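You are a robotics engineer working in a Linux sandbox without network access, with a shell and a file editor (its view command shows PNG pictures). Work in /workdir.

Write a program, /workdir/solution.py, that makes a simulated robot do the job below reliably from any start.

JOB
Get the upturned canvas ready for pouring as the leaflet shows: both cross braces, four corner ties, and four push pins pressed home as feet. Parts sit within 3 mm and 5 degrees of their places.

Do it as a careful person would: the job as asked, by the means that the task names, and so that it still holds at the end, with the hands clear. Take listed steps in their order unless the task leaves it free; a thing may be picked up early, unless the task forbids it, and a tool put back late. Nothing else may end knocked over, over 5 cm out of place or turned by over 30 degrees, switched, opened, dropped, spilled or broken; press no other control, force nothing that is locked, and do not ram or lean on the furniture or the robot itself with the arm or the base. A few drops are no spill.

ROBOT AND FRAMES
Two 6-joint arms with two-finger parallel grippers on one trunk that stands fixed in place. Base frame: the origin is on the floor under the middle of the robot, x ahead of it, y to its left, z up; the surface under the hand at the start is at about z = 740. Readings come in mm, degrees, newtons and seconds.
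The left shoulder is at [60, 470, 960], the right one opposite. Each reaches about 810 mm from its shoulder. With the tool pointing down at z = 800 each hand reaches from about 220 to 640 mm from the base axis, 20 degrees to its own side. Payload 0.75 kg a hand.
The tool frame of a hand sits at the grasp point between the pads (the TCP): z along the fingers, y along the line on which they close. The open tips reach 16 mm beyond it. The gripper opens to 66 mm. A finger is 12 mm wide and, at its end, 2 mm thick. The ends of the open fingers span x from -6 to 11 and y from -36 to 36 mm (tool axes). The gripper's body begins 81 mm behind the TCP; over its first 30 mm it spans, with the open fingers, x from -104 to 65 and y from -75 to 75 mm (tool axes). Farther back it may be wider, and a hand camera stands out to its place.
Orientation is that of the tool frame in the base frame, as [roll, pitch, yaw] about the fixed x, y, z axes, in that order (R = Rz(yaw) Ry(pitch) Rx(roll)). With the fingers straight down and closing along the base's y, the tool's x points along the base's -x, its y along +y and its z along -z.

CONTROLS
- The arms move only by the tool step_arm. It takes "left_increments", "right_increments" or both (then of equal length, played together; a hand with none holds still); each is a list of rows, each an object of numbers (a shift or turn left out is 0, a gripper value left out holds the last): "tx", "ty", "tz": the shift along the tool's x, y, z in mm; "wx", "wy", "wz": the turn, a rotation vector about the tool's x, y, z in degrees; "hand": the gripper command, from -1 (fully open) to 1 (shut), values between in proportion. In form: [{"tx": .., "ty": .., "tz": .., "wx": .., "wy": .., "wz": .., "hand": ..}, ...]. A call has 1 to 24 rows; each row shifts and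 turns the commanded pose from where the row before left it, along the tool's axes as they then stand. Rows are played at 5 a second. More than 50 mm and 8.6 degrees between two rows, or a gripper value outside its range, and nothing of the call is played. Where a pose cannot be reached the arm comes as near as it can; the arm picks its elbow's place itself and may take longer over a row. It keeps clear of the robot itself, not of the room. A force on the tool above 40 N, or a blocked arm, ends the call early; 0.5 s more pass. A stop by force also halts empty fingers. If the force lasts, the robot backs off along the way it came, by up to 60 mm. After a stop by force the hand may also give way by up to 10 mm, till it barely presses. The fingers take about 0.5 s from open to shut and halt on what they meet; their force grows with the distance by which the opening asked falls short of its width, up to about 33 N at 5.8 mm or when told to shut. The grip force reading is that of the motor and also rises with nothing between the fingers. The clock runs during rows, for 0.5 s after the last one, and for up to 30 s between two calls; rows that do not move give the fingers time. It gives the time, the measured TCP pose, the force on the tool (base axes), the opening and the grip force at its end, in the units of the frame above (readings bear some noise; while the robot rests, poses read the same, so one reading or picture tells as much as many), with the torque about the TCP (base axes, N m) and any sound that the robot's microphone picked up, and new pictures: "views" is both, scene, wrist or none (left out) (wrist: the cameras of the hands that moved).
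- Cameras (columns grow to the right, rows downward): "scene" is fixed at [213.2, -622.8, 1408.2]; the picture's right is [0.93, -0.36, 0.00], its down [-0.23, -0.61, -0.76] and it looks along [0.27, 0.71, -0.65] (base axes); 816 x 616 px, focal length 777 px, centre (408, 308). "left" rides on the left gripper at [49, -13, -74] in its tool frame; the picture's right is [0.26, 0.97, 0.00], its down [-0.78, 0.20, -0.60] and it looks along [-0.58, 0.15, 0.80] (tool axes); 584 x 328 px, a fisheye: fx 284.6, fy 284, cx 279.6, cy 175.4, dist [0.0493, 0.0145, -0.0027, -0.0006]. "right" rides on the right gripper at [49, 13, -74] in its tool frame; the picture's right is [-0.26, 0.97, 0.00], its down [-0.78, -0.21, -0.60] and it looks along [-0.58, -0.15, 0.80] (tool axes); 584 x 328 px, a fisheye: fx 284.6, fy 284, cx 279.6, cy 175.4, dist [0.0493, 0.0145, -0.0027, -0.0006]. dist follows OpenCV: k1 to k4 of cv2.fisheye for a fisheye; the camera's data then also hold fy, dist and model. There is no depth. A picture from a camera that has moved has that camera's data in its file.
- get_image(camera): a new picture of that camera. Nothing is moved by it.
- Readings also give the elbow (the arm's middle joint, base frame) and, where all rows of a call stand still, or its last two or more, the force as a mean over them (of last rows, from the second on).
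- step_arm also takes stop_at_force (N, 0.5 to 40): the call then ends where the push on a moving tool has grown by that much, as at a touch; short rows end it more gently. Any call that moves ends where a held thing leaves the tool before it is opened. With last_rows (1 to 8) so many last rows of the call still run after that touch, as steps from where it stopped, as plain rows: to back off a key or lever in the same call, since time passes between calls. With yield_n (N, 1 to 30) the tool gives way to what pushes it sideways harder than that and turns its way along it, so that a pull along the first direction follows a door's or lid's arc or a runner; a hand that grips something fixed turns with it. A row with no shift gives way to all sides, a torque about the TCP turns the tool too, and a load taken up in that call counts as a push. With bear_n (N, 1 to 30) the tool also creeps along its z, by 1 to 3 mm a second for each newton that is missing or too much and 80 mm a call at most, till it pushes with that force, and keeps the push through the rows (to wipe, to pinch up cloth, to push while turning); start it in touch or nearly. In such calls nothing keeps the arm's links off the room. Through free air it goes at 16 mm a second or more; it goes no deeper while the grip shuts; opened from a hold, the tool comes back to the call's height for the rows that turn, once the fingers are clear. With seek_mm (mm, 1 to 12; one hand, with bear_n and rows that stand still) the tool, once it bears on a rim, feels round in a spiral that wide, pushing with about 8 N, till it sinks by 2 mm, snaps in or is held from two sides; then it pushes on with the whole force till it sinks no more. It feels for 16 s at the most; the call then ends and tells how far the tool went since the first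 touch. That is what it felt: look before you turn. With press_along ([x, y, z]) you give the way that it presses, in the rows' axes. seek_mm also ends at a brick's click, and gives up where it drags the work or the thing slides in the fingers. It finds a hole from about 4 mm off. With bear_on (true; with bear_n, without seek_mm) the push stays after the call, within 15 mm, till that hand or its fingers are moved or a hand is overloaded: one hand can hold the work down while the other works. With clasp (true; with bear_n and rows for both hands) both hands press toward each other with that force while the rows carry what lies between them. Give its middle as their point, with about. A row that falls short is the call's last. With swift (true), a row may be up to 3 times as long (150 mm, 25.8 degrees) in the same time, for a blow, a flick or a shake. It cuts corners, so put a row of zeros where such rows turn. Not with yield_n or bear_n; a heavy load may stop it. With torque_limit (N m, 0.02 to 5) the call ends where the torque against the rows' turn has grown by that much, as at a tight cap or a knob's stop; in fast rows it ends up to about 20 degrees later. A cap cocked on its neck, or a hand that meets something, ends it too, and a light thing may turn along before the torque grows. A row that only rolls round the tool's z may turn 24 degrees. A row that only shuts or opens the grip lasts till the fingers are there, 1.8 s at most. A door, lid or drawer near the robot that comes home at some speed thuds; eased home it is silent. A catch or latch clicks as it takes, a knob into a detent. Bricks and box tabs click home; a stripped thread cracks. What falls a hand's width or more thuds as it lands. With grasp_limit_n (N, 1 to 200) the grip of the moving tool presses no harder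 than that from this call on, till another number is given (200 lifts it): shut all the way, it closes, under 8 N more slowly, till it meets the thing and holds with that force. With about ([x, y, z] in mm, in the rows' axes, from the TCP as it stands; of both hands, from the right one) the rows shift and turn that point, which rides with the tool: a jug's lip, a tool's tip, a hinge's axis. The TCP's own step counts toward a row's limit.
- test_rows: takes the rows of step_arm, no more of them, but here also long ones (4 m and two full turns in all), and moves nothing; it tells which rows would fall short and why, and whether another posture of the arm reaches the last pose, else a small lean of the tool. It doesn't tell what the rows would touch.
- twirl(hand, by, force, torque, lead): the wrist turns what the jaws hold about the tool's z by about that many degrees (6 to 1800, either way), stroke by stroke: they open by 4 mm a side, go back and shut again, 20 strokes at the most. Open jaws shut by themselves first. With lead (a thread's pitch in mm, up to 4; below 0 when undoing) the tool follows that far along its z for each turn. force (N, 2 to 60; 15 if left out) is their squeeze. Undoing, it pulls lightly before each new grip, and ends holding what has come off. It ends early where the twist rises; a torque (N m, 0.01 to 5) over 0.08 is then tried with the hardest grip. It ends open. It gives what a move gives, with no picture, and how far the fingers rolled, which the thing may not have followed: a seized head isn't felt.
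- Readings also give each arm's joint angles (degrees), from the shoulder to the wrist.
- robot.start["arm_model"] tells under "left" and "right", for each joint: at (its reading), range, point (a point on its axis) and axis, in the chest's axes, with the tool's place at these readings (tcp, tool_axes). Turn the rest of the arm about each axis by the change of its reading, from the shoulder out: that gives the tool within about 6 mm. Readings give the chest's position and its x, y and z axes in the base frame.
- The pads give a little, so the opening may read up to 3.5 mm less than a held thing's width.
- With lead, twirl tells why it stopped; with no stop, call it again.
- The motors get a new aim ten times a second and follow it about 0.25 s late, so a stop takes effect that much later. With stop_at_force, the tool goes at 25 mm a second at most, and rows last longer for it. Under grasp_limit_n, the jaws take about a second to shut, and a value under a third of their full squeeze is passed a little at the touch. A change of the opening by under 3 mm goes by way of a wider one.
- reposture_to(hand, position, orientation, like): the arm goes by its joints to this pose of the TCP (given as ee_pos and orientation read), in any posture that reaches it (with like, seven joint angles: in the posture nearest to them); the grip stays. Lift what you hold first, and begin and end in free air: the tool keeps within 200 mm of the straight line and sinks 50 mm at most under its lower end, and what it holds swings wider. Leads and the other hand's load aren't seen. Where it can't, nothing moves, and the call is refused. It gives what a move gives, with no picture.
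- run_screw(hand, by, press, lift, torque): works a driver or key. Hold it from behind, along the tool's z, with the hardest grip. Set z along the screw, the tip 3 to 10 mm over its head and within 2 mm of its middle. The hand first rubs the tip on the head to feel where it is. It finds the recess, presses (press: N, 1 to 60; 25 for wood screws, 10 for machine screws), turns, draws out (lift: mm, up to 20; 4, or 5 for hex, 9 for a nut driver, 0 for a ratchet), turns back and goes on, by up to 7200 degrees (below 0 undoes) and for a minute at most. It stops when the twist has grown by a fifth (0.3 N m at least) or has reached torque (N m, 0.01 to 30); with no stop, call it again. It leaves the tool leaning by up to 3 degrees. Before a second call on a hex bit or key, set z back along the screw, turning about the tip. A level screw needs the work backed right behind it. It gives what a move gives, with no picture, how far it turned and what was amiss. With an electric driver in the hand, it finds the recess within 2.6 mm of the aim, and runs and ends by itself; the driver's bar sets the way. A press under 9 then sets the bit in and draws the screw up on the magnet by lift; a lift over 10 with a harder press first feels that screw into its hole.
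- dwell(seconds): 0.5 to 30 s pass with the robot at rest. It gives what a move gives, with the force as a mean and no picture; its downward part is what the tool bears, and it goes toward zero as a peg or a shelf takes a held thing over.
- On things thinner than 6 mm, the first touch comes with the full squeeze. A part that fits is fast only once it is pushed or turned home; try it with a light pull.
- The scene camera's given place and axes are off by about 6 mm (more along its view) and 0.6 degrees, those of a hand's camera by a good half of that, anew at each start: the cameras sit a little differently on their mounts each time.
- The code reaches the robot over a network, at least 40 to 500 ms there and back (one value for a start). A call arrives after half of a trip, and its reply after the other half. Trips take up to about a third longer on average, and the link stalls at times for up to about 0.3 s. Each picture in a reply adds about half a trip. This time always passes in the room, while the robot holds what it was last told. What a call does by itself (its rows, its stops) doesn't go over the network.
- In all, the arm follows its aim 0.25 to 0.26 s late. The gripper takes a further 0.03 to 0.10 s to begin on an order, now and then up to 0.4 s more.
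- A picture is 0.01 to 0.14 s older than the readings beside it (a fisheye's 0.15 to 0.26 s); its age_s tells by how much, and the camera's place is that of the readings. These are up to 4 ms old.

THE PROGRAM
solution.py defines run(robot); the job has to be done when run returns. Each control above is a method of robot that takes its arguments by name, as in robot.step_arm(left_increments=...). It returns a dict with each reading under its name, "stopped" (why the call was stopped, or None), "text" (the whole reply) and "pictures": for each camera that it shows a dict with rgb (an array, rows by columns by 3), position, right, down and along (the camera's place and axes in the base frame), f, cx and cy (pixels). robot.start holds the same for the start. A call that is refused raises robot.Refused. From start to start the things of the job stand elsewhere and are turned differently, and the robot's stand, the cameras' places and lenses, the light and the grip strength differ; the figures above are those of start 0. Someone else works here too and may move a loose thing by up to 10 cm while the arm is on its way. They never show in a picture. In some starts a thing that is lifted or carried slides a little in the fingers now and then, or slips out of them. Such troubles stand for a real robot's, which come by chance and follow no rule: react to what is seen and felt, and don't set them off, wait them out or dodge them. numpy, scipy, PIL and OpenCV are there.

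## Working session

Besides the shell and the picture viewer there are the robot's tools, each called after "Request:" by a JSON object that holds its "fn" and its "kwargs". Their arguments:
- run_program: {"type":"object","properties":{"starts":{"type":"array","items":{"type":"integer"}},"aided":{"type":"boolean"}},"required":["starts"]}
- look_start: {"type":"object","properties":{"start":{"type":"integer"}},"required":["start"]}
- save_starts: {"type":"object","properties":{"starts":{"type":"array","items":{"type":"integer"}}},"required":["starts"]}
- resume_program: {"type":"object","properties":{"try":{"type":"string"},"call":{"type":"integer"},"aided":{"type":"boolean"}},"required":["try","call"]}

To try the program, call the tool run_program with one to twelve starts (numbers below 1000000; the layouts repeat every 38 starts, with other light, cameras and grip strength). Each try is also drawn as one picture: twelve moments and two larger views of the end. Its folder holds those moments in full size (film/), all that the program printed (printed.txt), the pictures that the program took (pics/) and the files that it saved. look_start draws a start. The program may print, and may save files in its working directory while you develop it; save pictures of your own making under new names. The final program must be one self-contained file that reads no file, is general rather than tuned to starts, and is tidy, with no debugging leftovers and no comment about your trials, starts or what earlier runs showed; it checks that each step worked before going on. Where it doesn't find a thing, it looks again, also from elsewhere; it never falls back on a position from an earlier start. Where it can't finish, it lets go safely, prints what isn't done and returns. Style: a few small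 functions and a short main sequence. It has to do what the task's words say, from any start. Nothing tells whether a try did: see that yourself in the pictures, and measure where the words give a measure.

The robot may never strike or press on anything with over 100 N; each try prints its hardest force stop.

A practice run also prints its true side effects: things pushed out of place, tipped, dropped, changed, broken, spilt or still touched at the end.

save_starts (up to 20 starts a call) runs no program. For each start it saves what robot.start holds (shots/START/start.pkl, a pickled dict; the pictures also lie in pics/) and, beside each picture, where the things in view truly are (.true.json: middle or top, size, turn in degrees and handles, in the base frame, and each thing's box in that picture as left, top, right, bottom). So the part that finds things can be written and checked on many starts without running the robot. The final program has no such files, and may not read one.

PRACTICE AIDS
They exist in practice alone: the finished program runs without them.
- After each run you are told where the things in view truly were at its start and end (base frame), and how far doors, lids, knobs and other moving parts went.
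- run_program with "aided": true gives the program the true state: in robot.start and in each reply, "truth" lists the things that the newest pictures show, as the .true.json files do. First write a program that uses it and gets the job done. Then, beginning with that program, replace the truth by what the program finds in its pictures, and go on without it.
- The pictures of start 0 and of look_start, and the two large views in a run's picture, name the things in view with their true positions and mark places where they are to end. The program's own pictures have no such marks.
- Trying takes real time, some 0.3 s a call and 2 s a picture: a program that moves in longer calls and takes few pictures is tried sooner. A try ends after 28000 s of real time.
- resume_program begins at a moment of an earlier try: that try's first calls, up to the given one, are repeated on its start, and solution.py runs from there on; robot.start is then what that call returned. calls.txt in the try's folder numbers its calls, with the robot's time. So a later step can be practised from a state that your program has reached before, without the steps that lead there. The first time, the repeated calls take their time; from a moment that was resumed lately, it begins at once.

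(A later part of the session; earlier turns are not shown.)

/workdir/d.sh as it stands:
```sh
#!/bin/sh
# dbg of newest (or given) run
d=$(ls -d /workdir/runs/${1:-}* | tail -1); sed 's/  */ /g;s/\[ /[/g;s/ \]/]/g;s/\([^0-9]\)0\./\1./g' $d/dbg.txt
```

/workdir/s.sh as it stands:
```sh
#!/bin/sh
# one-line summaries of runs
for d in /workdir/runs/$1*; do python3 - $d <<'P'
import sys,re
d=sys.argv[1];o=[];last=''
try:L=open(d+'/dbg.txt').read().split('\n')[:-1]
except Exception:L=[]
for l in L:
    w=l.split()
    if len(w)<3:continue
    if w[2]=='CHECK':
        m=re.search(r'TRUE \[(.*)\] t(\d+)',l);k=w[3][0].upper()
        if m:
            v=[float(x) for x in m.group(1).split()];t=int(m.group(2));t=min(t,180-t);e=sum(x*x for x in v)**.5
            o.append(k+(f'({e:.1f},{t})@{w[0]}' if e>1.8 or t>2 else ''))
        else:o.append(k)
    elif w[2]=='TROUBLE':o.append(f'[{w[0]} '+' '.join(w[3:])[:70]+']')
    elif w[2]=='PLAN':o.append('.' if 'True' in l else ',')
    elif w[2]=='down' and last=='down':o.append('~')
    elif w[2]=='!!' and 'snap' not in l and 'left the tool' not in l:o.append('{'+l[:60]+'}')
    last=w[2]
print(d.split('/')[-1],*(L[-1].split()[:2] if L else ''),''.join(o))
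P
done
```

Request:
{"fn": "run_program", "kwargs": {"starts": [63,68,75,44,45,47,51,52,53,54,55,56], "aided": true}}

```text
start 63: the program ran to its end; ended at 1893 s after 921 calls; force stops 0; side effects: none; picture: runs/038_start63/film.png
truly, at the start (base frame, mm): upturned canvas middle [485.0, -48.0, 759.0], turned -90.0 degrees; cross brace middle [485.0, 98.0, 751.0], turned -180.0 degrees; cross brace middle [485.0, 146.0, 751.0], turned -180.0 degrees; corner tie middle [407.0, -246.0, 750.0], turned -87.0 degrees; corner tie middle [361.0, -259.0, 750.0], turned 85.0 degrees; corner tie middle [511.0, -246.0, 750.0], turned -89.0 degrees; corner tie middle [596.0, -244.0, 750.0], turned 89.0 degrees; red push pin middle [359.0, 163.0, 755.0], turned 9.0 degrees; red push pin middle [338.0, -55.0, 749.0], turned 6.0 degrees; red push pin middle [636.0, 49.0, 749.0], turned 7.0 degrees; red push pin middle [362.0, 211.0, 755.0], turned -103.0 degrees; prep board middle [485.0, -48.0, 748.0], turned -90.0 degrees; purple t-shirt middle [449.0, -447.0, 761.0], its own corners (two of the hem, then the upper outer ends) [[406.0, -455.0, 745.0], [392.0, -428.0, 742.0], [435.0, -492.0, 741.0], [392.0, -374.0, 741.0]], the middle of its top edge [488.0, -458.0, 746.0], 27% lying open; leaflet middle [743.0, -76.0, 873.0], turned -90.0 degrees; yellow t-shirt middle [462.0, 330.0, 763.0], its own corners (two of the hem, then the upper outer ends) [[371.0, 339.0, 742.0], [420.0, 261.0, 755.0], [487.0, 229.0, 751.0], [460.0, 437.0, 741.0]], the middle of its top edge [553.0, 266.0, 754.0], 24% lying open
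truly, at the end (base frame, mm): upturned canvas middle [487.0, -48.0, 759.0], turned -90.0 degrees; cross brace middle [487.0, -48.0, 760.0], turned 90.0 degrees; cross brace middle [487.0, -48.0, 760.0], turned -180.0 degrees; corner tie middle [554.0, -113.0, 769.0], turned 45.0 degrees; corner tie middle [553.0, 18.0, 769.0], turned 135.0 degrees; corner tie middle [422.0, -114.0, 769.0], turned -45.0 degrees; corner tie middle [421.0, 18.0, 769.0], turned 45.0 degrees; red push pin middle [580.0, -139.0, 775.0], turned 25.0 degrees; red push pin middle [395.0, 44.0, 775.0], turned -9.0 degrees; red push pin middle [635.0, 4.0, 749.0], turned -50.0 degrees; red push pin middle [579.0, 44.0, 775.0], turned -102.0 degrees; teal paint jar middle [400.0, -650.0, 772.0], turned -100.0 degrees; purple t-shirt middle [449.0, -447.0, 761.0], its own corners (two of the hem, then the upper outer ends) [[406.0, -455.0, 745.0], [392.0, -428.0, 742.0], [435.0, -492.0, 741.0], [392.0, -374.0, 741.0]], the middle of its top edge [488.0, -458.0, 746.0], 27% lying open; gold paint jar middle [385.0, -735.0, 772.0], turned -83.0 degrees; yellow t-shirt middle [462.0, 330.0, 763.0], its own corners (two of the hem, then the upper outer ends) [[371.0, 339.0, 742.0], [420.0, 261.0, 755.0], [487.0, 229.0, 751.0], [460.0, 437.0, 741.0]], the middle of its top edge [553.0, 266.0, 754.0], 24% lying open; pink paint jar middle [475.0, -715.0, 772.0], turned -87.0 degrees
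Not fitted: pin
What went wrong: the fingers missed the pin; a pin is no longer where it was seen; no pin can be reached

start 68: the program ran to its end; ended at 1133 s after 728 calls; force stops 0; side effects: none; picture: runs/038_start68/film.png
truly, at the start (base frame, mm): upturned canvas middle [435.0, -48.0, 759.0], turned -90.0 degrees; cross brace middle [435.0, 98.0, 751.0], turned -180.0 degrees; cross brace middle [435.0, 146.0, 751.0], turned -180.0 degrees; corner tie middle [323.0, -275.0, 750.0], turned -43.0 degrees; corner tie middle [409.0, -246.0, 750.0], turned -92.0 degrees; corner tie middle [461.0, -246.0, 750.0], turned -89.0 degrees; corner tie middle [513.0, -246.0, 750.0], turned -94.0 degrees; red push pin middle [648.0, 264.0, 749.0], turned 35.0 degrees; red push pin middle [643.0, 209.0, 749.0], turned -107.0 degrees; red push pin middle [579.0, 114.0, 752.0], turned -85.0 degrees; red push pin middle [533.0, 287.0, 749.0], turned 30.0 degrees; prep board middle [435.0, -48.0, 748.0], turned -90.0 degrees; yellow t-shirt middle [412.0, 330.0, 763.0], its own corners (two of the hem, then the upper outer ends) [[321.0, 339.0, 742.0], [370.0, 261.0, 755.0], [437.0, 229.0, 751.0], [410.0, 437.0, 741.0]], the middle of its top edge [503.0, 266.0, 754.0], 24% lying open; purple t-shirt middle [399.0, -447.0, 761.0], its own corners (two of the hem, then the upper outer ends) [[356.0, -455.0, 745.0], [342.0, -428.0, 742.0], [385.0, -492.0, 741.0], [342.0, -374.0, 741.0]], the middle of its top edge [438.0, -458.0, 746.0], 27% lying open; leaflet middle [695.0, -34.0, 873.0], turned -89.0 degrees; folded teal t-shirt middle [650.0, -429.0, 770.0], turned -89.0 degrees
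truly, at the end (base frame, mm): upturned canvas middle [436.0, -49.0, 759.0], turned -90.0 degrees; cross brace middle [436.0, -49.0, 760.0], turned 90.0 degrees; cross brace middle [436.0, -49.0, 760.0], turned -180.0 degrees; corner tie middle [370.0, 17.0, 769.0], turned -135.0 degrees; corner tie middle [501.0, 18.0, 769.0], turned -45.0 degrees; corner tie middle [502.0, -114.0, 769.0], turned -135.0 degrees; corner tie middle [370.0, -115.0, 769.0], turned -45.0 degrees; red push pin middle [528.0, -140.0, 775.0], turned 47.0 degrees; red push pin middle [344.0, -141.0, 775.0], turned 97.0 degrees; red push pin middle [527.0, 44.0, 775.0], turned -157.0 degrees; red push pin middle [343.0, 43.0, 775.0], turned 173.0 degrees; purple t-shirt middle [399.0, -447.0, 761.0], its own corners (two of the hem, then the upper outer ends) [[356.0, -455.0, 745.0], [342.0, -428.0, 742.0], [385.0, -492.0, 741.0], [342.0, -374.0, 741.0]], the middle of its top edge [438.0, -458.0, 746.0], 27% lying open; teal paint jar middle [350.0, -650.0, 772.0], turned -100.0 degrees; gold paint jar middle [335.0, -735.0, 772.0], turned -83.0 degrees; yellow t-shirt middle [412.0, 330.0, 763.0], its own corners (two of the hem, then the upper outer ends) [[321.0, 339.0, 742.0], [370.0, 261.0, 755.0], [437.0, 229.0, 751.0], [410.0, 437.0, 741.0]], the middle of its top edge [503.0, 266.0, 754.0], 24% lying open; shipping label middle [570.0, -670.0, 815.0], turned -90.0 degrees
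Both braces, four ties and four pins are in place.

start 75: the program ran to its end; ended at 1450 s after 752 calls; force stops 0; side effects: none; picture: runs/038_start75/film.png
truly, at the start (base frame, mm): upturned canvas middle [485.0, -48.0, 759.0], turned -90.0 degrees; cross brace middle [485.0, 98.0, 751.0], turned -180.0 degrees; cross brace middle [485.0, 146.0, 751.0], turned -180.0 degrees; corner tie middle [384.0, -232.0, 750.0], turned -121.0 degrees; corner tie middle [459.0, -246.0, 750.0], turned -92.0 degrees; corner tie middle [511.0, -246.0, 750.0], turned -89.0 degrees; corner tie middle [563.0, -246.0, 750.0], turned -94.0 degrees; red push pin middle [358.0, 44.0, 759.0], turned -4.0 degrees; red push pin middle [459.0, 196.0, 767.0], turned 90.0 degrees; red push pin middle [658.0, 222.0, 749.0], turned 80.0 degrees; red push pin middle [622.0, 182.0, 753.0], turned -89.0 degrees; yellow t-shirt middle [462.0, 330.0, 763.0], its own corners (two of the hem, then the upper outer ends) [[371.0, 339.0, 742.0], [420.0, 261.0, 755.0], [487.0, 229.0, 751.0], [460.0, 437.0, 741.0]], the middle of its top edge [553.0, 266.0, 754.0], 24% lying open; prep board middle [485.0, -48.0, 748.0], turned -90.0 degrees; purple t-shirt middle [450.0, -447.0, 761.0], its own corners (two of the hem, then the upper outer ends) [[407.0, -455.0, 745.0], [392.0, -428.0, 742.0], [436.0, -492.0, 741.0], [392.0, -373.0, 741.0]], the middle of its top edge [488.0, -458.0, 746.0], 27% lying open
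truly, at the end (base frame, mm): upturned canvas middle [488.0, -48.0, 759.0], turned -91.0 degrees; cross brace middle [488.0, -48.0, 760.0], turned 89.0 degrees; cross brace middle [488.0, -48.0, 760.0], turned 179.0 degrees; corner tie middle [421.0, -112.0, 769.0], turned -46.0 degrees; corner tie middle [553.0, -115.0, 769.0], turned 44.0 degrees; corner tie middle [424.0, 19.0, 769.0], turned 44.0 degrees; corner tie middle [556.0, 17.0, 769.0], turned 134.0 degrees; red push pin middle [579.0, -141.0, 775.0], turned 82.0 degrees; red push pin middle [582.0, 42.0, 775.0], turned -11.0 degrees; red push pin middle [398.0, 46.0, 775.0], turned -4.0 degrees; red push pin middle [394.0, -138.0, 775.0], turned -165.0 degrees; teal paint jar middle [400.0, -650.0, 772.0], turned -100.0 degrees; purple t-shirt middle [450.0, -447.0, 761.0], its own corners (two of the hem, then the upper outer ends) [[407.0, -455.0, 745.0], [392.0, -428.0, 742.0], [436.0, -492.0, 741.0], [392.0, -373.0, 741.0]], the middle of its top edge [488.0, -458.0, 746.0], 27% lying open; gold paint jar middle [385.0, -735.0, 772.0], turned -83.0 degrees; yellow t-shirt middle [462.0, 330.0, 763.0], its own corners (two of the hem, then the upper outer ends) [[371.0, 339.0, 742.0], [420.0, 261.0, 755.0], [487.0, 230.0, 751.0], [460.0, 437.0, 741.0]], the middle of its top edge [553.0, 266.0, 754.0], 24% lying open; pink paint jar middle [475.0, -715.0, 772.0], turned -87.0 degrees
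Both braces, four ties and four pins are in place.

start 44: the program ran to its end; ended at 1357 s after 769 calls; force stops 0; side effects: none; picture: runs/038_start44/film.png
truly, at the start (base frame, mm): upturned canvas middle [408.0, 0.0, 759.0], turned 88.0 degrees; cross brace middle [435.0, 148.0, 751.0], turned 180.0 degrees; cross brace middle [435.0, 196.0, 751.0], turned 180.0 degrees; corner tie middle [303.0, -196.0, 750.0], turned -113.0 degrees; corner tie middle [409.0, -196.0, 750.0], turned -92.0 degrees; corner tie middle [461.0, -196.0, 750.0], turned -89.0 degrees; corner tie middle [513.0, -196.0, 750.0], turned -94.0 degrees; red push pin middle [674.0, 277.0, 749.0], turned -56.0 degrees; red push pin middle [581.0, 79.0, 749.0], turned 170.0 degrees; red push pin middle [560.0, 291.0, 749.0], turned -117.0 degrees; red push pin middle [589.0, 329.0, 749.0], turned -109.0 degrees; yellow t-shirt middle [412.0, 380.0, 763.0], its own corners (two of the hem, then the upper outer ends) [[321.0, 389.0, 742.0], [370.0, 311.0, 755.0], [437.0, 279.0, 751.0], [410.0, 487.0, 741.0]], the middle of its top edge [503.0, 316.0, 754.0], 24% lying open; prep board middle [435.0, 2.0, 748.0], turned -90.0 degrees; leaflet middle [699.0, -26.0, 873.0], turned -90.0 degrees; purple t-shirt middle [399.0, -397.0, 761.0], its own corners (two of the hem, then the upper outer ends) [[356.0, -405.0, 745.0], [342.0, -378.0, 742.0], [385.0, -442.0, 741.0], [342.0, -324.0, 741.0]], the middle of its top edge [438.0, -408.0, 746.0], 27% lying open
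truly, at the end (base frame, mm): upturned canvas middle [410.0, 1.0, 759.0], turned 88.0 degrees; cross brace middle [410.0, 1.0, 760.0], turned 88.0 degrees; cross brace middle [410.0, 1.0, 760.0], turned -2.0 degrees; corner tie middle [341.0, -63.0, 769.0], turned 133.0 degrees; corner tie middle [478.0, 64.0, 769.0], turned 133.0 degrees; corner tie middle [346.0, 69.0, 769.0], turned 43.0 degrees; corner tie middle [473.0, -68.0, 769.0], turned -137.0 degrees; red push pin middle [314.0, -88.0, 775.0], turned 11.0 degrees; red push pin middle [505.0, 89.0, 775.0], turned -10.0 degrees; red push pin middle [321.0, 96.0, 775.0], turned -163.0 degrees; red push pin middle [498.0, -95.0, 775.0], turned 116.0 degrees; teal paint jar middle [350.0, -600.0, 772.0], turned -100.0 degrees; purple t-shirt middle [399.0, -397.0, 761.0], its own corners (two of the hem, then the upper outer ends) [[356.0, -405.0, 745.0], [342.0, -378.0, 742.0], [385.0, -442.0, 741.0], [342.0, -324.0, 741.0]], the middle of its top edge [438.0, -408.0, 746.0], 27% lying open; gold paint jar middle [335.0, -685.0, 772.0], turned -83.0 degrees; yellow t-shirt middle [412.0, 380.0, 763.0], its own corners (two of the hem, then the upper outer ends) [[321.0, 389.0, 742.0], [370.0, 311.0, 755.0], [437.0, 279.0, 751.0], [410.0, 487.0, 741.0]], the middle of its top edge [503.0, 316.0, 754.0], 24% lying open; pink paint jar middle [425.0, -665.0, 772.0], turned -87.0 degrees
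Both braces, four ties and four pins are in place.

start 45: the program ran to its end; ended at 1104 s after 674 calls; force stops 0; side effects: none; picture: runs/038_start45/film.png
truly, at the start (base frame, mm): upturned canvas middle [435.0, 2.0, 759.0], turned -90.0 degrees; cross brace middle [435.0, 148.0, 751.0], turned -180.0 degrees; cross brace middle [435.0, 196.0, 751.0], turned -180.0 degrees; corner tie middle [357.0, -196.0, 750.0], turned -87.0 degrees; corner tie middle [409.0, -196.0, 750.0], turned -92.0 degrees; corner tie middle [495.0, -177.0, 750.0], turned 82.0 degrees; corner tie middle [297.0, -181.0, 750.0], turned -82.0 degrees; red push pin middle [274.0, 132.0, 749.0], turned 143.0 degrees; red push pin middle [559.0, 330.0, 749.0], turned 3.0 degrees; red push pin middle [623.0, 217.0, 750.0], turned 169.0 degrees; red push pin middle [580.0, 184.0, 749.0], turned -98.0 degrees; prep board middle [435.0, 2.0, 748.0], turned -90.0 degrees; yellow t-shirt middle [411.0, 380.0, 763.0], its own corners (two of the hem, then the upper outer ends) [[321.0, 389.0, 742.0], [370.0, 311.0, 755.0], [437.0, 279.0, 751.0], [410.0, 487.0, 741.0]], the middle of its top edge [503.0, 316.0, 754.0], 24% lying open; purple t-shirt middle [400.0, -397.0, 761.0], its own corners (two of the hem, then the upper outer ends) [[357.0, -405.0, 745.0], [342.0, -378.0, 742.0], [386.0, -442.0, 741.0], [342.0, -323.0, 741.0]], the middle of its top edge [438.0, -408.0, 746.0], 27% lying open; leaflet middle [696.0, -12.0, 873.0], turned -91.0 degrees
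truly, at the end (base frame, mm): upturned canvas middle [431.0, 9.0, 759.0], turned -91.0 degrees; cross brace middle [432.0, 9.0, 760.0], turned 89.0 degrees; cross brace middle [432.0, 9.0, 760.0], turned 179.0 degrees; corner tie middle [497.0, -57.0, 769.0], turned 44.0 degrees; corner tie middle [498.0, 74.0, 769.0], turned 135.0 degrees; corner tie middle [366.0, 76.0, 769.0], turned 44.0 degrees; corner tie middle [365.0, -56.0, 769.0], turned 135.0 degrees; red push pin middle [340.0, 102.0, 775.0], turned 37.0 degrees; red push pin middle [522.0, -84.0, 775.0], turned -88.0 degrees; red push pin middle [339.0, -82.0, 775.0], turned 75.0 degrees; red push pin middle [524.0, 100.0, 775.0], turned -110.0 degrees; teal paint jar middle [350.0, -600.0, 772.0], turned -100.0 degrees; purple t-shirt middle [400.0, -397.0, 761.0], its own corners (two of the hem, then the upper outer ends) [[357.0, -405.0, 745.0], [342.0, -378.0, 742.0], [386.0, -442.0, 741.0], [342.0, -323.0, 741.0]], the middle of its top edge [438.0, -408.0, 746.0], 27% lying open; gold paint jar middle [335.0, -685.0, 772.0], turned -83.0 degrees; yellow t-shirt middle [411.0, 380.0, 763.0], its own corners (two of the hem, then the upper outer ends) [[321.0, 389.0, 742.0], [369.0, 311.0, 755.0], [437.0, 280.0, 751.0], [410.0, 487.0, 741.0]], the middle of its top edge [503.0, 316.0, 754.0], 24% lying open; pink paint jar middle [425.0, -665.0, 772.0], turned -87.0 degrees
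Both braces, four ties and four pins are in place.

start 47: the program ran to its end; ended at 1332 s after 677 calls; force stops 0; side effects: none; picture: runs/038_start47/film.png
truly, at the start (base frame, mm): upturned canvas middle [435.0, 2.0, 759.0], turned -90.0 degrees; cross brace middle [435.0, 148.0, 751.0], turned 180.0 degrees; cross brace middle [435.0, 196.0, 751.0], turned 180.0 degrees; corner tie middle [357.0, -196.0, 750.0], turned -87.0 degrees; corner tie middle [409.0, -196.0, 750.0], turned -92.0 degrees; corner tie middle [461.0, -196.0, 750.0], turned -89.0 degrees; corner tie middle [535.0, -174.0, 750.0], turned 88.0 degrees; red push pin middle [278.0, 47.0, 749.0], turned 23.0 degrees; red push pin middle [274.0, 236.0, 749.0], turned 119.0 degrees; red push pin middle [634.0, 251.0, 749.0], turned -57.0 degrees; red push pin middle [669.0, 274.0, 749.0], turned -103.0 degrees; yellow t-shirt middle [412.0, 380.0, 763.0], its own corners (two of the hem, then the upper outer ends) [[321.0, 389.0, 742.0], [370.0, 311.0, 755.0], [437.0, 279.0, 751.0], [410.0, 487.0, 741.0]], the middle of its top edge [503.0, 316.0, 754.0], 24% lying open; prep board middle [435.0, 2.0, 748.0], turned -90.0 degrees; leaflet middle [696.0, -30.0, 873.0], turned -89.0 degrees
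truly, at the end (base frame, mm): upturned canvas middle [435.0, -2.0, 759.0], turned -90.0 degrees; cross brace middle [435.0, -2.0, 760.0], turned -90.0 degrees; cross brace middle [435.0, -2.0, 760.0], turned -180.0 degrees; corner tie middle [369.0, 64.0, 769.0], turned 45.0 degrees; corner tie middle [369.0, -68.0, 769.0], turned -45.0 degrees; corner tie middle [501.0, -67.0, 769.0], turned -135.0 degrees; corner tie middle [500.0, 64.0, 769.0], turned -45.0 degrees; red push pin middle [527.0, -93.0, 775.0], turned 67.0 degrees; red push pin middle [527.0, 91.0, 775.0], turned -130.0 degrees; red push pin middle [343.0, -94.0, 775.0], turned -172.0 degrees; red push pin middle [343.0, 90.0, 775.0], turned -179.0 degrees; teal paint jar middle [350.0, -600.0, 772.0], turned -100.0 degrees; purple t-shirt middle [399.0, -397.0, 761.0], its own corners (two of the hem, then the upper outer ends) [[356.0, -405.0, 745.0], [342.0, -378.0, 742.0], [385.0, -442.0, 741.0], [342.0, -324.0, 741.0]], the middle of its top edge [438.0, -408.0, 746.0], 27% lying open; gold paint jar middle [335.0, -685.0, 772.0], turned -83.0 degrees; yellow t-shirt middle [412.0, 380.0, 763.0], its own corners (two of the hem, then the upper outer ends) [[321.0, 389.0, 742.0], [370.0, 311.0, 755.0], [437.0, 279.0, 751.0], [410.0, 487.0, 741.0]], the middle of its top edge [503.0, 316.0, 754.0], 24% lying open; pink paint jar middle [425.0, -665.0, 772.0], turned -87.0 degrees
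Both braces, four ties and four pins are in place.

start 51: the program ran to its end; ended at 1339 s after 749 calls; force stops 0; side effects: none; picture: runs/038_start51/film.png
truly, at the start (base frame, mm): upturned canvas middle [385.0, -48.0, 759.0], turned -90.0 degrees; cross brace middle [385.0, 98.0, 751.0], turned 180.0 degrees; cross brace middle [385.0, 146.0, 751.0], turned 180.0 degrees; corner tie middle [285.0, -248.0, 750.0], turned 27.0 degrees; corner tie middle [359.0, -246.0, 750.0], turned -92.0 degrees; corner tie middle [411.0, -246.0, 750.0], turned -89.0 degrees; corner tie middle [498.0, -253.0, 750.0], turned -115.0 degrees; red push pin middle [552.0, 218.0, 749.0], turned -63.0 degrees; red push pin middle [274.0, 173.0, 755.0], turned 178.0 degrees; red push pin middle [535.0, 53.0, 753.0], turned -41.0 degrees; red push pin middle [559.0, 281.0, 749.0], turned -11.0 degrees; prep board middle [385.0, -48.0, 748.0], turned -90.0 degrees; yellow t-shirt middle [362.0, 330.0, 763.0], its own corners (two of the hem, then the upper outer ends) [[271.0, 339.0, 742.0], [320.0, 261.0, 755.0], [387.0, 229.0, 751.0], [360.0, 437.0, 741.0]], the middle of its top edge [453.0, 266.0, 754.0], 24% lying open; leaflet middle [643.0, -48.0, 873.0], turned -90.0 degrees; purple t-shirt middle [349.0, -447.0, 761.0], its own corners (two of the hem, then the upper outer ends) [[306.0, -455.0, 745.0], [292.0, -428.0, 742.0], [335.0, -492.0, 741.0], [292.0, -374.0, 741.0]], the middle of its top edge [388.0, -458.0, 746.0], 27% lying open
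truly, at the end (base frame, mm): upturned canvas middle [385.0, -51.0, 759.0], turned -90.0 degrees; cross brace middle [385.0, -51.0, 760.0], turned 90.0 degrees; cross brace middle [386.0, -51.0, 760.0], turned -1.0 degrees; corner tie middle [450.0, -117.0, 769.0], turned 45.0 degrees; corner tie middle [452.0, 14.0, 769.0], turned 135.0 degrees; corner tie middle [320.0, 16.0, 769.0], turned -135.0 degrees; corner tie middle [319.0, -116.0, 769.0], turned -45.0 degrees; red push pin middle [293.0, -142.0, 775.0], turned 108.0 degrees; red push pin middle [294.0, 42.0, 775.0], turned -137.0 degrees; red push pin middle [478.0, 41.0, 775.0], turned -137.0 degrees; purple t-shirt middle [349.0, -447.0, 761.0], its own corners (two of the hem, then the upper outer ends) [[306.0, -455.0, 745.0], [292.0, -428.0, 742.0], [335.0, -492.0, 741.0], [292.0, -374.0, 741.0]], the middle of its top edge [388.0, -458.0, 746.0], 27% lying open; teal paint jar middle [300.0, -650.0, 772.0], turned -100.0 degrees; yellow t-shirt middle [362.0, 330.0, 763.0], its own corners (two of the hem, then the upper outer ends) [[271.0, 339.0, 742.0], [320.0, 261.0, 755.0], [387.0, 229.0, 751.0], [360.0, 437.0, 741.0]], the middle of its top edge [453.0, 266.0, 754.0], 24% lying open; gold paint jar middle [285.0, -735.0, 772.0], turned -83.0 degrees; pink paint jar middle [375.0, -715.0, 772.0], turned -87.0 degrees; shipping label middle [520.0, -670.0, 815.0], turned -90.0 degrees
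Both braces, four ties and four pins are in place.

start 52: the program ran to its end; ended at 1358 s after 714 calls; force stops 0; side effects: none; picture: runs/038_start52/film.png
truly, at the start (base frame, mm): upturned canvas middle [435.0, 2.0, 759.0], turned -90.0 degrees; cross brace middle [435.0, 148.0, 751.0], turned -180.0 degrees; cross brace middle [435.0, 196.0, 751.0], turned -180.0 degrees; corner tie middle [339.0, -208.0, 750.0], turned 76.0 degrees; corner tie middle [409.0, -196.0, 750.0], turned -92.0 degrees; corner tie middle [461.0, -196.0, 750.0], turned -89.0 degrees; corner tie middle [513.0, -196.0, 750.0], turned -94.0 degrees; red push pin middle [597.0, 251.0, 749.0], turned 91.0 degrees; red push pin middle [544.0, 172.0, 755.0], turned 98.0 degrees; red push pin middle [546.0, 252.0, 758.0], turned 165.0 degrees; red push pin middle [277.0, 266.0, 749.0], turned 58.0 degrees; yellow t-shirt middle [412.0, 380.0, 763.0], its own corners (two of the hem, then the upper outer ends) [[321.0, 389.0, 742.0], [370.0, 311.0, 755.0], [437.0, 279.0, 751.0], [410.0, 487.0, 741.0]], the middle of its top edge [503.0, 316.0, 754.0], 24% lying open; prep board middle [435.0, 2.0, 748.0], turned -90.0 degrees; purple t-shirt middle [399.0, -397.0, 761.0], its own corners (two of the hem, then the upper outer ends) [[356.0, -405.0, 745.0], [342.0, -378.0, 742.0], [385.0, -442.0, 741.0], [342.0, -324.0, 741.0]], the middle of its top edge [438.0, -408.0, 746.0], 27% lying open; leaflet middle [693.0, 2.0, 873.0], turned -90.0 degrees
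truly, at the end (base frame, mm): upturned canvas middle [435.0, 3.0, 759.0], turned -90.0 degrees; cross brace middle [435.0, 3.0, 760.0], turned 90.0 degrees; cross brace middle [435.0, 3.0, 760.0], turned 0.0 degrees; corner tie middle [501.0, -63.0, 769.0], turned -135.0 degrees; corner tie middle [369.0, 69.0, 769.0], turned 45.0 degrees; corner tie middle [501.0, 69.0, 769.0], turned 135.0 degrees; corner tie middle [369.0, -63.0, 769.0], turned -45.0 degrees; red push pin middle [344.0, -89.0, 775.0], turned 111.0 degrees; red push pin middle [527.0, 95.0, 775.0], turned 6.0 degrees; red push pin middle [343.0, 95.0, 775.0], turned 39.0 degrees; red push pin middle [528.0, -89.0, 775.0], turned 70.0 degrees; teal paint jar middle [350.0, -600.0, 772.0], turned -100.0 degrees; purple t-shirt middle [399.0, -397.0, 761.0], its own corners (two of the hem, then the upper outer ends) [[356.0, -405.0, 745.0], [342.0, -378.0, 742.0], [385.0, -442.0, 741.0], [342.0, -324.0, 741.0]], the middle of its top edge [438.0, -408.0, 746.0], 27% lying open; gold paint jar middle [335.0, -685.0, 772.0], turned -83.0 degrees; yellow t-shirt middle [412.0, 380.0, 763.0], its own corners (two of the hem, then the upper outer ends) [[321.0, 389.0, 742.0], [370.0, 311.0, 755.0], [437.0, 279.0, 751.0], [410.0, 487.0, 741.0]], the middle of its top edge [503.0, 316.0, 754.0], 24% lying open; pink paint jar middle [425.0, -665.0, 772.0], turned -87.0 degrees
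Both braces, four ties and four pins are in place.

start 53: the program ran to its end; ended at 1064 s after 673 calls; force stops 0; side effects: none; picture: runs/038_start53/film.png
truly, at the start (base frame, mm): upturned canvas middle [400.0, 9.0, 759.0], turned 180.0 degrees; cross brace middle [435.0, 148.0, 751.0], turned 180.0 degrees; cross brace middle [435.0, 196.0, 751.0], turned -180.0 degrees; corner tie middle [357.0, -196.0, 750.0], turned -87.0 degrees; corner tie middle [409.0, -196.0, 750.0], turned -92.0 degrees; corner tie middle [461.0, -196.0, 750.0], turned -89.0 degrees; corner tie middle [313.0, -183.0, 750.0], turned 80.0 degrees; red push pin middle [527.0, 289.0, 749.0], turned -54.0 degrees; red push pin middle [559.0, 225.0, 755.0], turned -121.0 degrees; red push pin middle [276.0, 279.0, 749.0], turned 128.0 degrees; red push pin middle [543.0, -59.0, 755.0], turned 99.0 degrees; purple t-shirt middle [399.0, -397.0, 761.0], its own corners (two of the hem, then the upper outer ends) [[356.0, -405.0, 745.0], [342.0, -378.0, 742.0], [385.0, -442.0, 741.0], [342.0, -324.0, 741.0]], the middle of its top edge [438.0, -408.0, 746.0], 27% lying open; prep board middle [435.0, 2.0, 748.0], turned -90.0 degrees; folded teal t-shirt middle [650.0, -379.0, 770.0], turned -89.0 degrees; folded teal t-shirt middle [656.0, -374.0, 750.0], turned -91.0 degrees; yellow t-shirt middle [412.0, 380.0, 763.0], its own corners (two of the hem, then the upper outer ends) [[321.0, 389.0, 742.0], [370.0, 311.0, 755.0], [437.0, 279.0, 751.0], [410.0, 487.0, 741.0]], the middle of its top edge [503.0, 316.0, 754.0], 24% lying open
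truly, at the end (base frame, mm): upturned canvas middle [403.0, 11.0, 759.0], turned 180.0 degrees; cross brace middle [403.0, 11.0, 760.0], turned -90.0 degrees; cross brace middle [403.0, 11.0, 760.0], turned 180.0 degrees; corner tie middle [336.0, -55.0, 769.0], turned 134.0 degrees; corner tie middle [468.0, 77.0, 769.0], turned 135.0 degrees; corner tie middle [468.0, -56.0, 769.0], turned -136.0 degrees; corner tie middle [337.0, 77.0, 769.0], turned -135.0 degrees; red push pin middle [494.0, -82.0, 775.0], turned 91.0 degrees; red push pin middle [311.0, 103.0, 775.0], turned -170.0 degrees; red push pin middle [310.0, -81.0, 775.0], turned 23.0 degrees; red push pin middle [495.0, 102.0, 775.0], turned -67.0 degrees; teal paint jar middle [350.0, -600.0, 772.0], turned -100.0 degrees; gold paint jar middle [335.0, -685.0, 772.0], turned -83.0 degrees; purple t-shirt middle [399.0, -397.0, 761.0], its own corners (two of the hem, then the upper outer ends) [[356.0, -405.0, 745.0], [342.0, -378.0, 742.0], [385.0, -442.0, 741.0], [342.0, -324.0, 741.0]], the middle of its top edge [438.0, -408.0, 746.0], 27% lying open; yellow t-shirt middle [412.0, 380.0, 763.0], its own corners (two of the hem, then the upper outer ends) [[321.0, 389.0, 742.0], [370.0, 311.0, 755.0], [437.0, 279.0, 751.0], [410.0, 487.0, 741.0]], the middle of its top edge [503.0, 316.0, 754.0], 24% lying open; pink paint jar middle [425.0, -665.0, 772.0], turned -87.0 degrees
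Both braces, four ties and four pins are in place.

start 54: the program ran to its end; ended at 1177 s after 607 calls; force stops 0; side effects: none; picture: runs/038_start54/film.png
truly, at the start (base frame, mm): upturned canvas middle [435.0, 52.0, 759.0], turned -90.0 degrees; cross brace middle [435.0, 198.0, 751.0], turned 180.0 degrees; cross brace middle [435.0, 246.0, 751.0], turned 180.0 degrees; corner tie middle [309.0, -162.0, 750.0], turned -122.0 degrees; corner tie middle [409.0, -146.0, 750.0], turned -92.0 degrees; corner tie middle [461.0, -146.0, 750.0], turned -89.0 degrees; corner tie middle [513.0, -146.0, 750.0], turned -94.0 degrees; red push pin middle [268.0, 136.0, 749.0], turned 136.0 degrees; red push pin middle [409.0, 296.0, 767.0], turned 90.0 degrees; red push pin middle [294.0, 275.0, 751.0], turned -77.0 degrees; red push pin middle [582.0, 172.0, 749.0], turned 176.0 degrees; prep board middle [435.0, 52.0, 748.0], turned -90.0 degrees; purple t-shirt middle [399.0, -347.0, 761.0], its own corners (two of the hem, then the upper outer ends) [[356.0, -355.0, 745.0], [342.0, -328.0, 742.0], [385.0, -392.0, 741.0], [342.0, -274.0, 741.0]], the middle of its top edge [438.0, -358.0, 746.0], 27% lying open; yellow t-shirt middle [412.0, 430.0, 763.0], its own corners (two of the hem, then the upper outer ends) [[321.0, 439.0, 742.0], [370.0, 361.0, 755.0], [437.0, 329.0, 751.0], [410.0, 537.0, 741.0]], the middle of its top edge [503.0, 366.0, 754.0], 24% lying open
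truly, at the end (base frame, mm): upturned canvas middle [438.0, 49.0, 759.0], turned -90.0 degrees; cross brace middle [438.0, 49.0, 760.0], turned 90.0 degrees; cross brace middle [439.0, 49.0, 760.0], turned -1.0 degrees; corner tie middle [373.0, 116.0, 769.0], turned 45.0 degrees; corner tie middle [504.0, -17.0, 769.0], turned 45.0 degrees; corner tie middle [505.0, 114.0, 769.0], turned -45.0 degrees; corner tie middle [372.0, -16.0, 769.0], turned -45.0 degrees; red push pin middle [347.0, 142.0, 775.0], turned 5.0 degrees; red push pin middle [530.0, -44.0, 775.0], turned 47.0 degrees; red push pin middle [345.0, -42.0, 775.0], turned -147.0 degrees; red push pin middle [531.0, 140.0, 775.0], turned 102.0 degrees; teal paint jar middle [350.0, -550.0, 772.0], turned -100.0 degrees; gold paint jar middle [335.0, -635.0, 772.0], turned -83.0 degrees; yellow t-shirt middle [412.0, 430.0, 763.0], its own corners (two of the hem, then the upper outer ends) [[321.0, 439.0, 742.0], [370.0, 361.0, 755.0], [437.0, 329.0, 751.0], [410.0, 537.0, 741.0]], the middle of its top edge [503.0, 366.0, 754.0], 24% lying open; pink paint jar middle [425.0, -615.0, 772.0], turned -87.0 degrees; purple t-shirt middle [399.0, -347.0, 761.0], its own corners (two of the hem, then the upper outer ends) [[356.0, -355.0, 745.0], [342.0, -328.0, 742.0], [385.0, -392.0, 741.0], [342.0, -274.0, 741.0]], the middle of its top edge [438.0, -358.0, 746.0], 27% lying open
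Both braces, four ties and four pins are in place.

start 55: the program ran to its end; ended at 1664 s after 800 calls; force stops 0; side effects: none; picture: runs/038_start55/film.png
truly, at the start (base frame, mm): upturned canvas middle [485.0, -48.0, 759.0], turned -90.0 degrees; cross brace middle [485.0, 98.0, 751.0], turned 180.0 degrees; cross brace middle [485.0, 146.0, 751.0], turned 180.0 degrees; corner tie middle [378.0, -239.0, 750.0], turned -139.0 degrees; corner tie middle [459.0, -246.0, 750.0], turned -92.0 degrees; corner tie middle [511.0, -246.0, 750.0], turned -89.0 degrees; corner tie middle [563.0, -246.0, 750.0], turned -94.0 degrees; red push pin middle [321.0, -66.0, 749.0], turned 145.0 degrees; red push pin middle [459.0, 196.0, 767.0], turned 90.0 degrees; red push pin middle [612.0, 141.0, 755.0], turned -13.0 degrees; red push pin middle [595.0, 235.0, 749.0], turned -110.0 degrees; prep board middle [485.0, -48.0, 748.0], turned -90.0 degrees; yellow t-shirt middle [462.0, 330.0, 763.0], its own corners (two of the hem, then the upper outer ends) [[371.0, 339.0, 742.0], [420.0, 261.0, 755.0], [487.0, 229.0, 751.0], [460.0, 437.0, 741.0]], the middle of its top edge [553.0, 266.0, 754.0], 24% lying open; purple t-shirt middle [449.0, -447.0, 761.0], its own corners (two of the hem, then the upper outer ends) [[406.0, -455.0, 745.0], [392.0, -428.0, 742.0], [435.0, -492.0, 741.0], [392.0, -374.0, 741.0]], the middle of its top edge [488.0, -458.0, 746.0], 27% lying open; leaflet middle [742.0, 25.0, 873.0], turned -91.0 degrees
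truly, at the end (base frame, mm): upturned canvas middle [489.0, -52.0, 759.0], turned -91.0 degrees; cross brace middle [489.0, -52.0, 760.0], turned 89.0 degrees; cross brace middle [489.0, -52.0, 760.0], turned -1.0 degrees; corner tie middle [422.0, -117.0, 769.0], turned 134.0 degrees; corner tie middle [554.0, -119.0, 769.0], turned -136.0 degrees; corner tie middle [424.0, 15.0, 769.0], turned 44.0 degrees; corner tie middle [557.0, 13.0, 769.0], turned 134.0 degrees; red push pin middle [579.0, -146.0, 775.0], turned 64.0 degrees; red push pin middle [583.0, 38.0, 775.0], turned -15.0 degrees; red push pin middle [399.0, 42.0, 775.0], turned -9.0 degrees; red push pin middle [395.0, -142.0, 775.0], turned -42.0 degrees; teal paint jar middle [400.0, -650.0, 772.0], turned -100.0 degrees; purple t-shirt middle [449.0, -447.0, 761.0], its own corners (two of the hem, then the upper outer ends) [[406.0, -455.0, 745.0], [392.0, -428.0, 742.0], [435.0, -492.0, 741.0], [392.0, -374.0, 741.0]], the middle of its top edge [488.0, -458.0, 746.0], 27% lying open; gold paint jar middle [385.0, -735.0, 772.0], turned -83.0 degrees; yellow t-shirt middle [462.0, 330.0, 763.0], its own corners (two of the hem, then the upper outer ends) [[371.0, 339.0, 742.0], [420.0, 261.0, 755.0], [487.0, 229.0, 751.0], [460.0, 437.0, 741.0]], the middle of its top edge [553.0, 266.0, 754.0], 24% lying open; pink paint jar middle [475.0, -715.0, 772.0], turned -87.0 degrees
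Both braces, four ties and four pins are in place.

start 56: the program ran to its end; ended at 2382 s after 1152 calls; force stops 0; side effects: none; picture: runs/038_start56/film.png
truly, at the start (base frame, mm): upturned canvas middle [385.0, -48.0, 759.0], turned -90.0 degrees; cross brace middle [385.0, 98.0, 751.0], turned 180.0 degrees; cross brace middle [385.0, 146.0, 751.0], turned 180.0 degrees; corner tie middle [307.0, -246.0, 750.0], turned -87.0 degrees; corner tie middle [359.0, -246.0, 750.0], turned -92.0 degrees; corner tie middle [411.0, -246.0, 750.0], turned -89.0 degrees; corner tie middle [463.0, -246.0, 750.0], turned -94.0 degrees; red push pin middle [226.0, 36.0, 749.0], turned 11.0 degrees; red push pin middle [485.0, 261.0, 749.0], turned 76.0 degrees; red push pin middle [235.0, 157.0, 749.0], turned 77.0 degrees; red push pin middle [533.0, 132.0, 749.0], turned 149.0 degrees; prep board middle [385.0, -48.0, 748.0], turned -90.0 degrees; yellow t-shirt middle [362.0, 330.0, 763.0], its own corners (two of the hem, then the upper outer ends) [[271.0, 339.0, 742.0], [320.0, 261.0, 755.0], [387.0, 229.0, 751.0], [360.0, 437.0, 741.0]], the middle of its top edge [453.0, 266.0, 754.0], 24% lying open; leaflet middle [642.0, -3.0, 873.0], turned -92.0 degrees; purple t-shirt middle [349.0, -447.0, 761.0], its own corners (two of the hem, then the upper outer ends) [[306.0, -455.0, 745.0], [292.0, -428.0, 742.0], [335.0, -492.0, 741.0], [292.0, -374.0, 741.0]], the middle of its top edge [388.0, -458.0, 746.0], 27% lying open
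truly, at the end (base frame, mm): upturned canvas middle [385.0, -47.0, 759.0], turned -90.0 degrees; cross brace middle [385.0, -47.0, 760.0], turned 90.0 degrees; cross brace middle [385.0, -47.0, 760.0], turned 0.0 degrees; corner tie middle [319.0, -112.0, 769.0], turned 135.0 degrees; corner tie middle [450.0, -113.0, 769.0], turned -136.0 degrees; corner tie middle [319.0, 20.0, 769.0], turned -135.0 degrees; corner tie middle [451.0, 19.0, 769.0], turned 135.0 degrees; red push pin middle [293.0, 46.0, 775.0], turned 94.0 degrees; red push pin middle [477.0, -139.0, 775.0], turned 62.0 degrees; red push pin middle [477.0, 45.0, 775.0], turned -68.0 degrees; red push pin middle [292.0, -138.0, 775.0], turned 81.0 degrees; purple t-shirt middle [349.0, -447.0, 761.0], its own corners (two of the hem, then the upper outer ends) [[306.0, -455.0, 745.0], [292.0, -428.0, 742.0], [335.0, -492.0, 741.0], [292.0, -374.0, 741.0]], the middle of its top edge [388.0, -458.0, 746.0], 27% lying open; teal paint jar middle [300.0, -650.0, 772.0], turned -100.0 degrees; yellow t-shirt middle [362.0, 330.0, 763.0], its own corners (two of the hem, then the upper outer ends) [[271.0, 339.0, 742.0], [320.0, 261.0, 755.0], [387.0, 229.0, 751.0], [360.0, 437.0, 741.0]], the middle of its top edge [453.0, 266.0, 754.0], 24% lying open; pink paint jar middle [375.0, -715.0, 772.0], turned -87.0 degrees; gold paint jar middle [285.0, -735.0, 772.0], turned -83.0 degrees
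Both braces, four ties and four pins are in place.
```

```bash
cd /workdir && ./s.sh 038; grep -c MISSED runs/038*/dbg.txt; ./d.sh 038_start63 | grep -E "PLAN|TROUBLE|shut| at |held|sight" | awk '$1>430' | cut -c1-130 | head -90
```

```text
038_start44 768 1351s .[73 stopped in row 5 (left hand): the held thing left the tool; the comman]..L...U,...T.T.T.T,,.P,,.P,,.P,,[669 the fingers missed the pin],,.P
038_start45 673 1101s ..L....[153 the canvas is no longer where it was seen].U.,.T.T.T.T,,.P..P,,.P,,.P
038_start47 676 1325s ..L...U,.T.T.T.T,,.P,,.P,,.P,,...P
038_start51 748 1335s .L.U,.T.T.T.T,,..P,.[477 the fingers did not get round the pin]..P,,...P(1.4,3)@667,,.P
038_start52 713 1352s .L.U,.T.T.T.T..[379 the pin sits badly in the fingers]....P,[499 a pin is no longer where it was seen],,.P..P,,.P
038_start53 672 1059s ..L.U,.T.T.T.T,,..P,,,.P,...P,,.P
038_start54 606 1171s .L.U,.T.T.T.T,,.P..P,,.P..P
038_start55 799 1660s .L.[103 the upper brace is no longer where it was seen],,.U,.T.T.T.T..[446 the pin sits badly in the fingers]..[506 the pin sits badly in the fingers]..P,,.P..P,,.P
038_start56 1151 2378s .L..U,.T.T.T.T,,.[426 the pin sits badly in the fingers]..P,,.P,,.[639 the pin sits badly in the fingers]..,,...P,,[821 the fingers missed the pin],,[882 the pin has slipped],[914 a pin is no longer where it was seen],,.,...[1046 the pin sits badly in the fingers],,.P
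038_start63 920 1876s ...L,.U,.T.T.T.T,,,[392 the fingers missed the pin],[423 a pin is no longer where it was seen]..P,,.P,,.P[654 no pin can be reached][680 no pin can be reached][704 no pin can be reached][728 no pin can be reached][752 no pin can be reached][776 no pin can be reached][800 no pin can be reached][824 no pin can be reached][848 no pin can be reached][872 no pin can be reached][896 no pin can be reached][920 no pin can be reached]
038_start68 727 1129s .L..U,,.T..T.T.T,,.P(3.2,3)@449P,,.P..P,,....P
038_start75 751 1446s ,,....L.U,.T.T.T.T..P,.P,,.P,,.....P
runs/038_start44/dbg.txt:1
runs/038_start45/dbg.txt:1
runs/038_start47/dbg.txt:0
runs/038_start51/dbg.txt:0
runs/038_start52/dbg.txt:0
runs/038_start53/dbg.txt:0
runs/038_start54/dbg.txt:0
runs/038_start55/dbg.txt:0
runs/038_start56/dbg.txt:1
runs/038_start63/dbg.txt:0
runs/038_start68/dbg.txt:0
runs/038_start75/dbg.txt:0
447 799s PLAN pin left True 3.68 [364.57 214.15 754.08] [579.74 50.94 778.5] 36.94 50.0
451 826s PLAN pin left True 5.02 [364.42 213.93 753.42] [579.74 50.94 778.5] 39.05 50.0
453 841s sight pin 70 .78 [.2 .22 .45 -1.27 -1.68 -.]
455 842s sight pin 63 .79 [-.24 -.29 -.11 .12 -.72 -.]
459 846s at [-.64 -.05 -.21 .1] [-3.1 2.7 2.1]
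460 848s shut 13.2 18
462 850s held 13.2 62 .89 [.46 .34 -2.96 .71 -.8 .]
465 859s held 13.2 59 .84 [.22 -.12 1.07 -.49 1.05 .]
470 864s held 13.2 64 .91 [-.21 .11 -.34 .06 -.16 .]
495 910s PLAN pin left False 9.63 [356.93 171.27 753.17] [379.78 97.08 754.5] 1.5 .0
499 940s PLAN pin left False 9.31 [357.48 170.87 753.8] [379.78 97.08 754.5] 14.16 15.0
501 960s sight pin 98 1.0 [-.87 -.17 -.7 .13 1.42 .]
503 962s sight pin 100 1.0 [1.26 .27 .44 .03 -.33 .02]
507 966s at [.53 -.73 -.28 .13] [-2.1 2. .5]
508 967s shut 11.0 18
510 969s held 11.0 82 .85 [-1.27 -.17 -.51 -.09 .41 -.]
513 977s held 11.0 74 .77 [.04 -.03 .02 .52 .02 .]
520 985s PLAN pin right True 1.94 [380.48 97.27 754.5] [582.09 -133.81 778.73] 40.0 49.96
523 1003s sight pin 80 .99 [-.12 .03 1.5 -.05 -.7 .01]
529 1008s sight pin 68 .96 [-.19 .38 .14 .17 .23 -.]
532 1013s at [.41 .89 1.34 -.08] [-1.7 -2.6 2.7]
533 1014s shut 13.2 18
535 1016s held 13.2 51 .71 [.58 .32 -.15 .17 -1.82 .]
538 1023s held 13.2 57 .77 [-.39 -.16 -.65 .27 -.36 -.]
547 1031s held 13.2 57 .77 [-.1 -.01 -.13 .32 -.08 .]
569 1065s PLAN pin right False 14.01 [338.2 -47.1 748.21] [383.14 -287.91 754.5] 1.64 .0
573 1097s PLAN pin right False 14.02 [338.01 -46.86 748.5] [383.14 -287.91 754.5] 2.08 .0
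575 1118s sight pin 93 .99 [1.37 -.4 -. 1.1 -.26 .02]
580 1123s sight pin 94 1.0 [.36 .03 -.37 -.16 .59 -.01]
584 1128s at [-.62 -.55 -.1 -.39] [.2 .2 1.4]
585 1129s shut 27.8 29
587 1131s held 27.8 93 .97 [.19 -.48 -.52 .53 -.56 .]
589 1135s held 27.8 94 .98 [-.22 .18 .06 .48 .74 -.]
597 1144s PLAN pin right True .0 [381.84 -288.87 754.5] [395.82 48.17 778.28] 40.0 50.02
599 1157s sight pin 90 1.0 [-.57 -.09 2.1 -.65 -.23 .02]
602 1160s sight pin 82 1.0 [.43 -.17 .24 -.23 -.32 .]
606 1164s at [.7 .45 -.05 -.22] [-.3 -1.2 .9]
607 1165s shut 13.2 18
609 1167s held 13.2 60 .83 [.89 -.04 -3.32 .81 .14 -.]
612 1177s held 13.2 58 .81 [-.21 -.07 .34 -.52 1.32 -.]
623 1188s held 13.2 56 .78 [.05 -.12 -.01 -.49 -.43 -.]
632 1196s held 13.2 56 .8 [-.3 -.17 .15 -.87 1.6 -.]
654 1230s TROUBLE no pin can be reached
680 1284s TROUBLE no pin can be reached
704 1344s TROUBLE no pin can be reached
728 1404s TROUBLE no pin can be reached
752 1464s TROUBLE no pin can be reached
776 1523s TROUBLE no pin can be reached
800 1581s TROUBLE no pin can be reached
824 1640s TROUBLE no pin can be reached
848 1699s TROUBLE no pin can be reached
872 1758s TROUBLE no pin can be reached
896 1820s TROUBLE no pin can be reached
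920 1876s TROUBLE no pin can be reached
```

```bash
cd /workdir && ./d.sh 038_start63 | awk '$1>=355 && $1<=447' | grep -v " cross \| bar \| red \|calshot" | cut -c1-150; ./d.sh 038_start63 | awk '$1>=676 && $1<=682' | grep -v " cross \| bar \|calshot" | cut -c1-150
```

```text
356 590s canvas 253 .9 [1.24 -.31 .84 -.01 -.12 .07]
358 595s canvas 165 .96 [-.06 -.31 .35 .05 .01 -.02]
358 595s CHECK tie 254 .82 [.38 -.21 .16 -1.14 -.02 -.05] TRUE [. 1. .5] t0
358 595s PLAN pin left False 32.05 [635.75 59.23 748.12] [447.95 132.36 754.5] 39.21 .0
358 595s viewpoints left 46.64
364 619s pin [636.09 58.87 747.42] [.09 -.99 .06] [.79 .93] 182 [1.23 1.9]
364 619s PLAN pin left False 40.75 [636.12 59.26 748.5] [447.95 132.36 754.5] 39.01 .0
366 631s sight pin 91 .95 [2.46 1.54 -.3 -.1 -.95 -.01]
373 638s sight pin 85 .89 [-.53 -.05 -4.95 -2.12 1.85 .04]
373 638s PLAN pin left False 45.04 [636.7 54. 746.08] [447.95 132.36 754.5] 39.09 .0
375 650s sight pin 89 .95 [1.03 1.55 .14 -1.18 2.5 -.01]
381 656s sight pin 81 .91 [-.23 -.63 .5 .34 -1.1 .01]
388 663s at [-.68 .22 .13 .11] [-2.1 2.3 1.1]
389 665s shut .0 29
392 669s TROUBLE the fingers missed the pin
419 721s board .72 [486. -42.] .5
419 721s leaflet .59 [655.29 -74.52 740.]
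419 721s pin [364.69 214.06 753.97] [.98 -.19 -.04] [.94 .89] 194 [1.93 1.34]
419 721s pin [357.3 171.13 753.88] [-.16 .99 -.06] [.88 .83] 172 [1.81 1.25]
419 721s pin [639.83 12.61 747.57] [.77 .63 -.02] [.81 .75] 377 [1.64 1.13]
419 721s pin [633.89 38.69 765.15] [.69 .72 .12] [.22 .21] 394 [.41 .31]
419 721s PLAN pin left False 24.15 [633.89 38.69 765.15] [449.47 132.69 754.5] 40.47 .0
419 721s viewpoints left 48.05
423 752s pin [634.27 35.35 770.57] [-.65 .61 .45] [.18 .2] 178 [.27 .32]
423 752s TROUBLE a pin is no longer where it was seen
447 799s board .68 [486. -42.] .5
447 799s leaflet .57 [655.26 -70.52 740.]
447 799s pin [639.75 12.88 747.14] [.77 .64 .01] [.79 .71] 306 [1.5 1.07]
447 799s pin [356.93 171.27 753.17] [-.17 .98 -.03] [.92 .89] 202 [2.29 1.34]
447 799s pin [364.57 214.15 754.08] [.98 -.2 .05] [.91 .85] 256 [1.76 1.28]
447 799s pin [338.2 -47.1 748.21] [-.15 .99 -.03] [1. .94] 198 [1.62 1.43]
447 799s PLAN pin left True 3.68 [364.57 214.15 754.08] [579.74 50.94 778.5] 36.94 50.0
447 799s viewpoints left 22.65
680 1284s board .74 [486. -42.] .5
680 1284s leaflet .55 [655.29 -74.52 740.]
680 1284s red .98 [406. 102.] 749
680 1284s pin [405.77 102.65 748.51] [.04 .83 -.55] [.71 .68] 65 [1.07 1.02]
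680 1284s red .94 [644. 16.] 749
680 1284s pin [640.44 12.24 746.51] [.8 .6 -.01] [.73 .65] 390 [1.67 .98]
680 1284s red .92 [596. -140.] 765
680 1284s TROUBLE no pin can be reached
```

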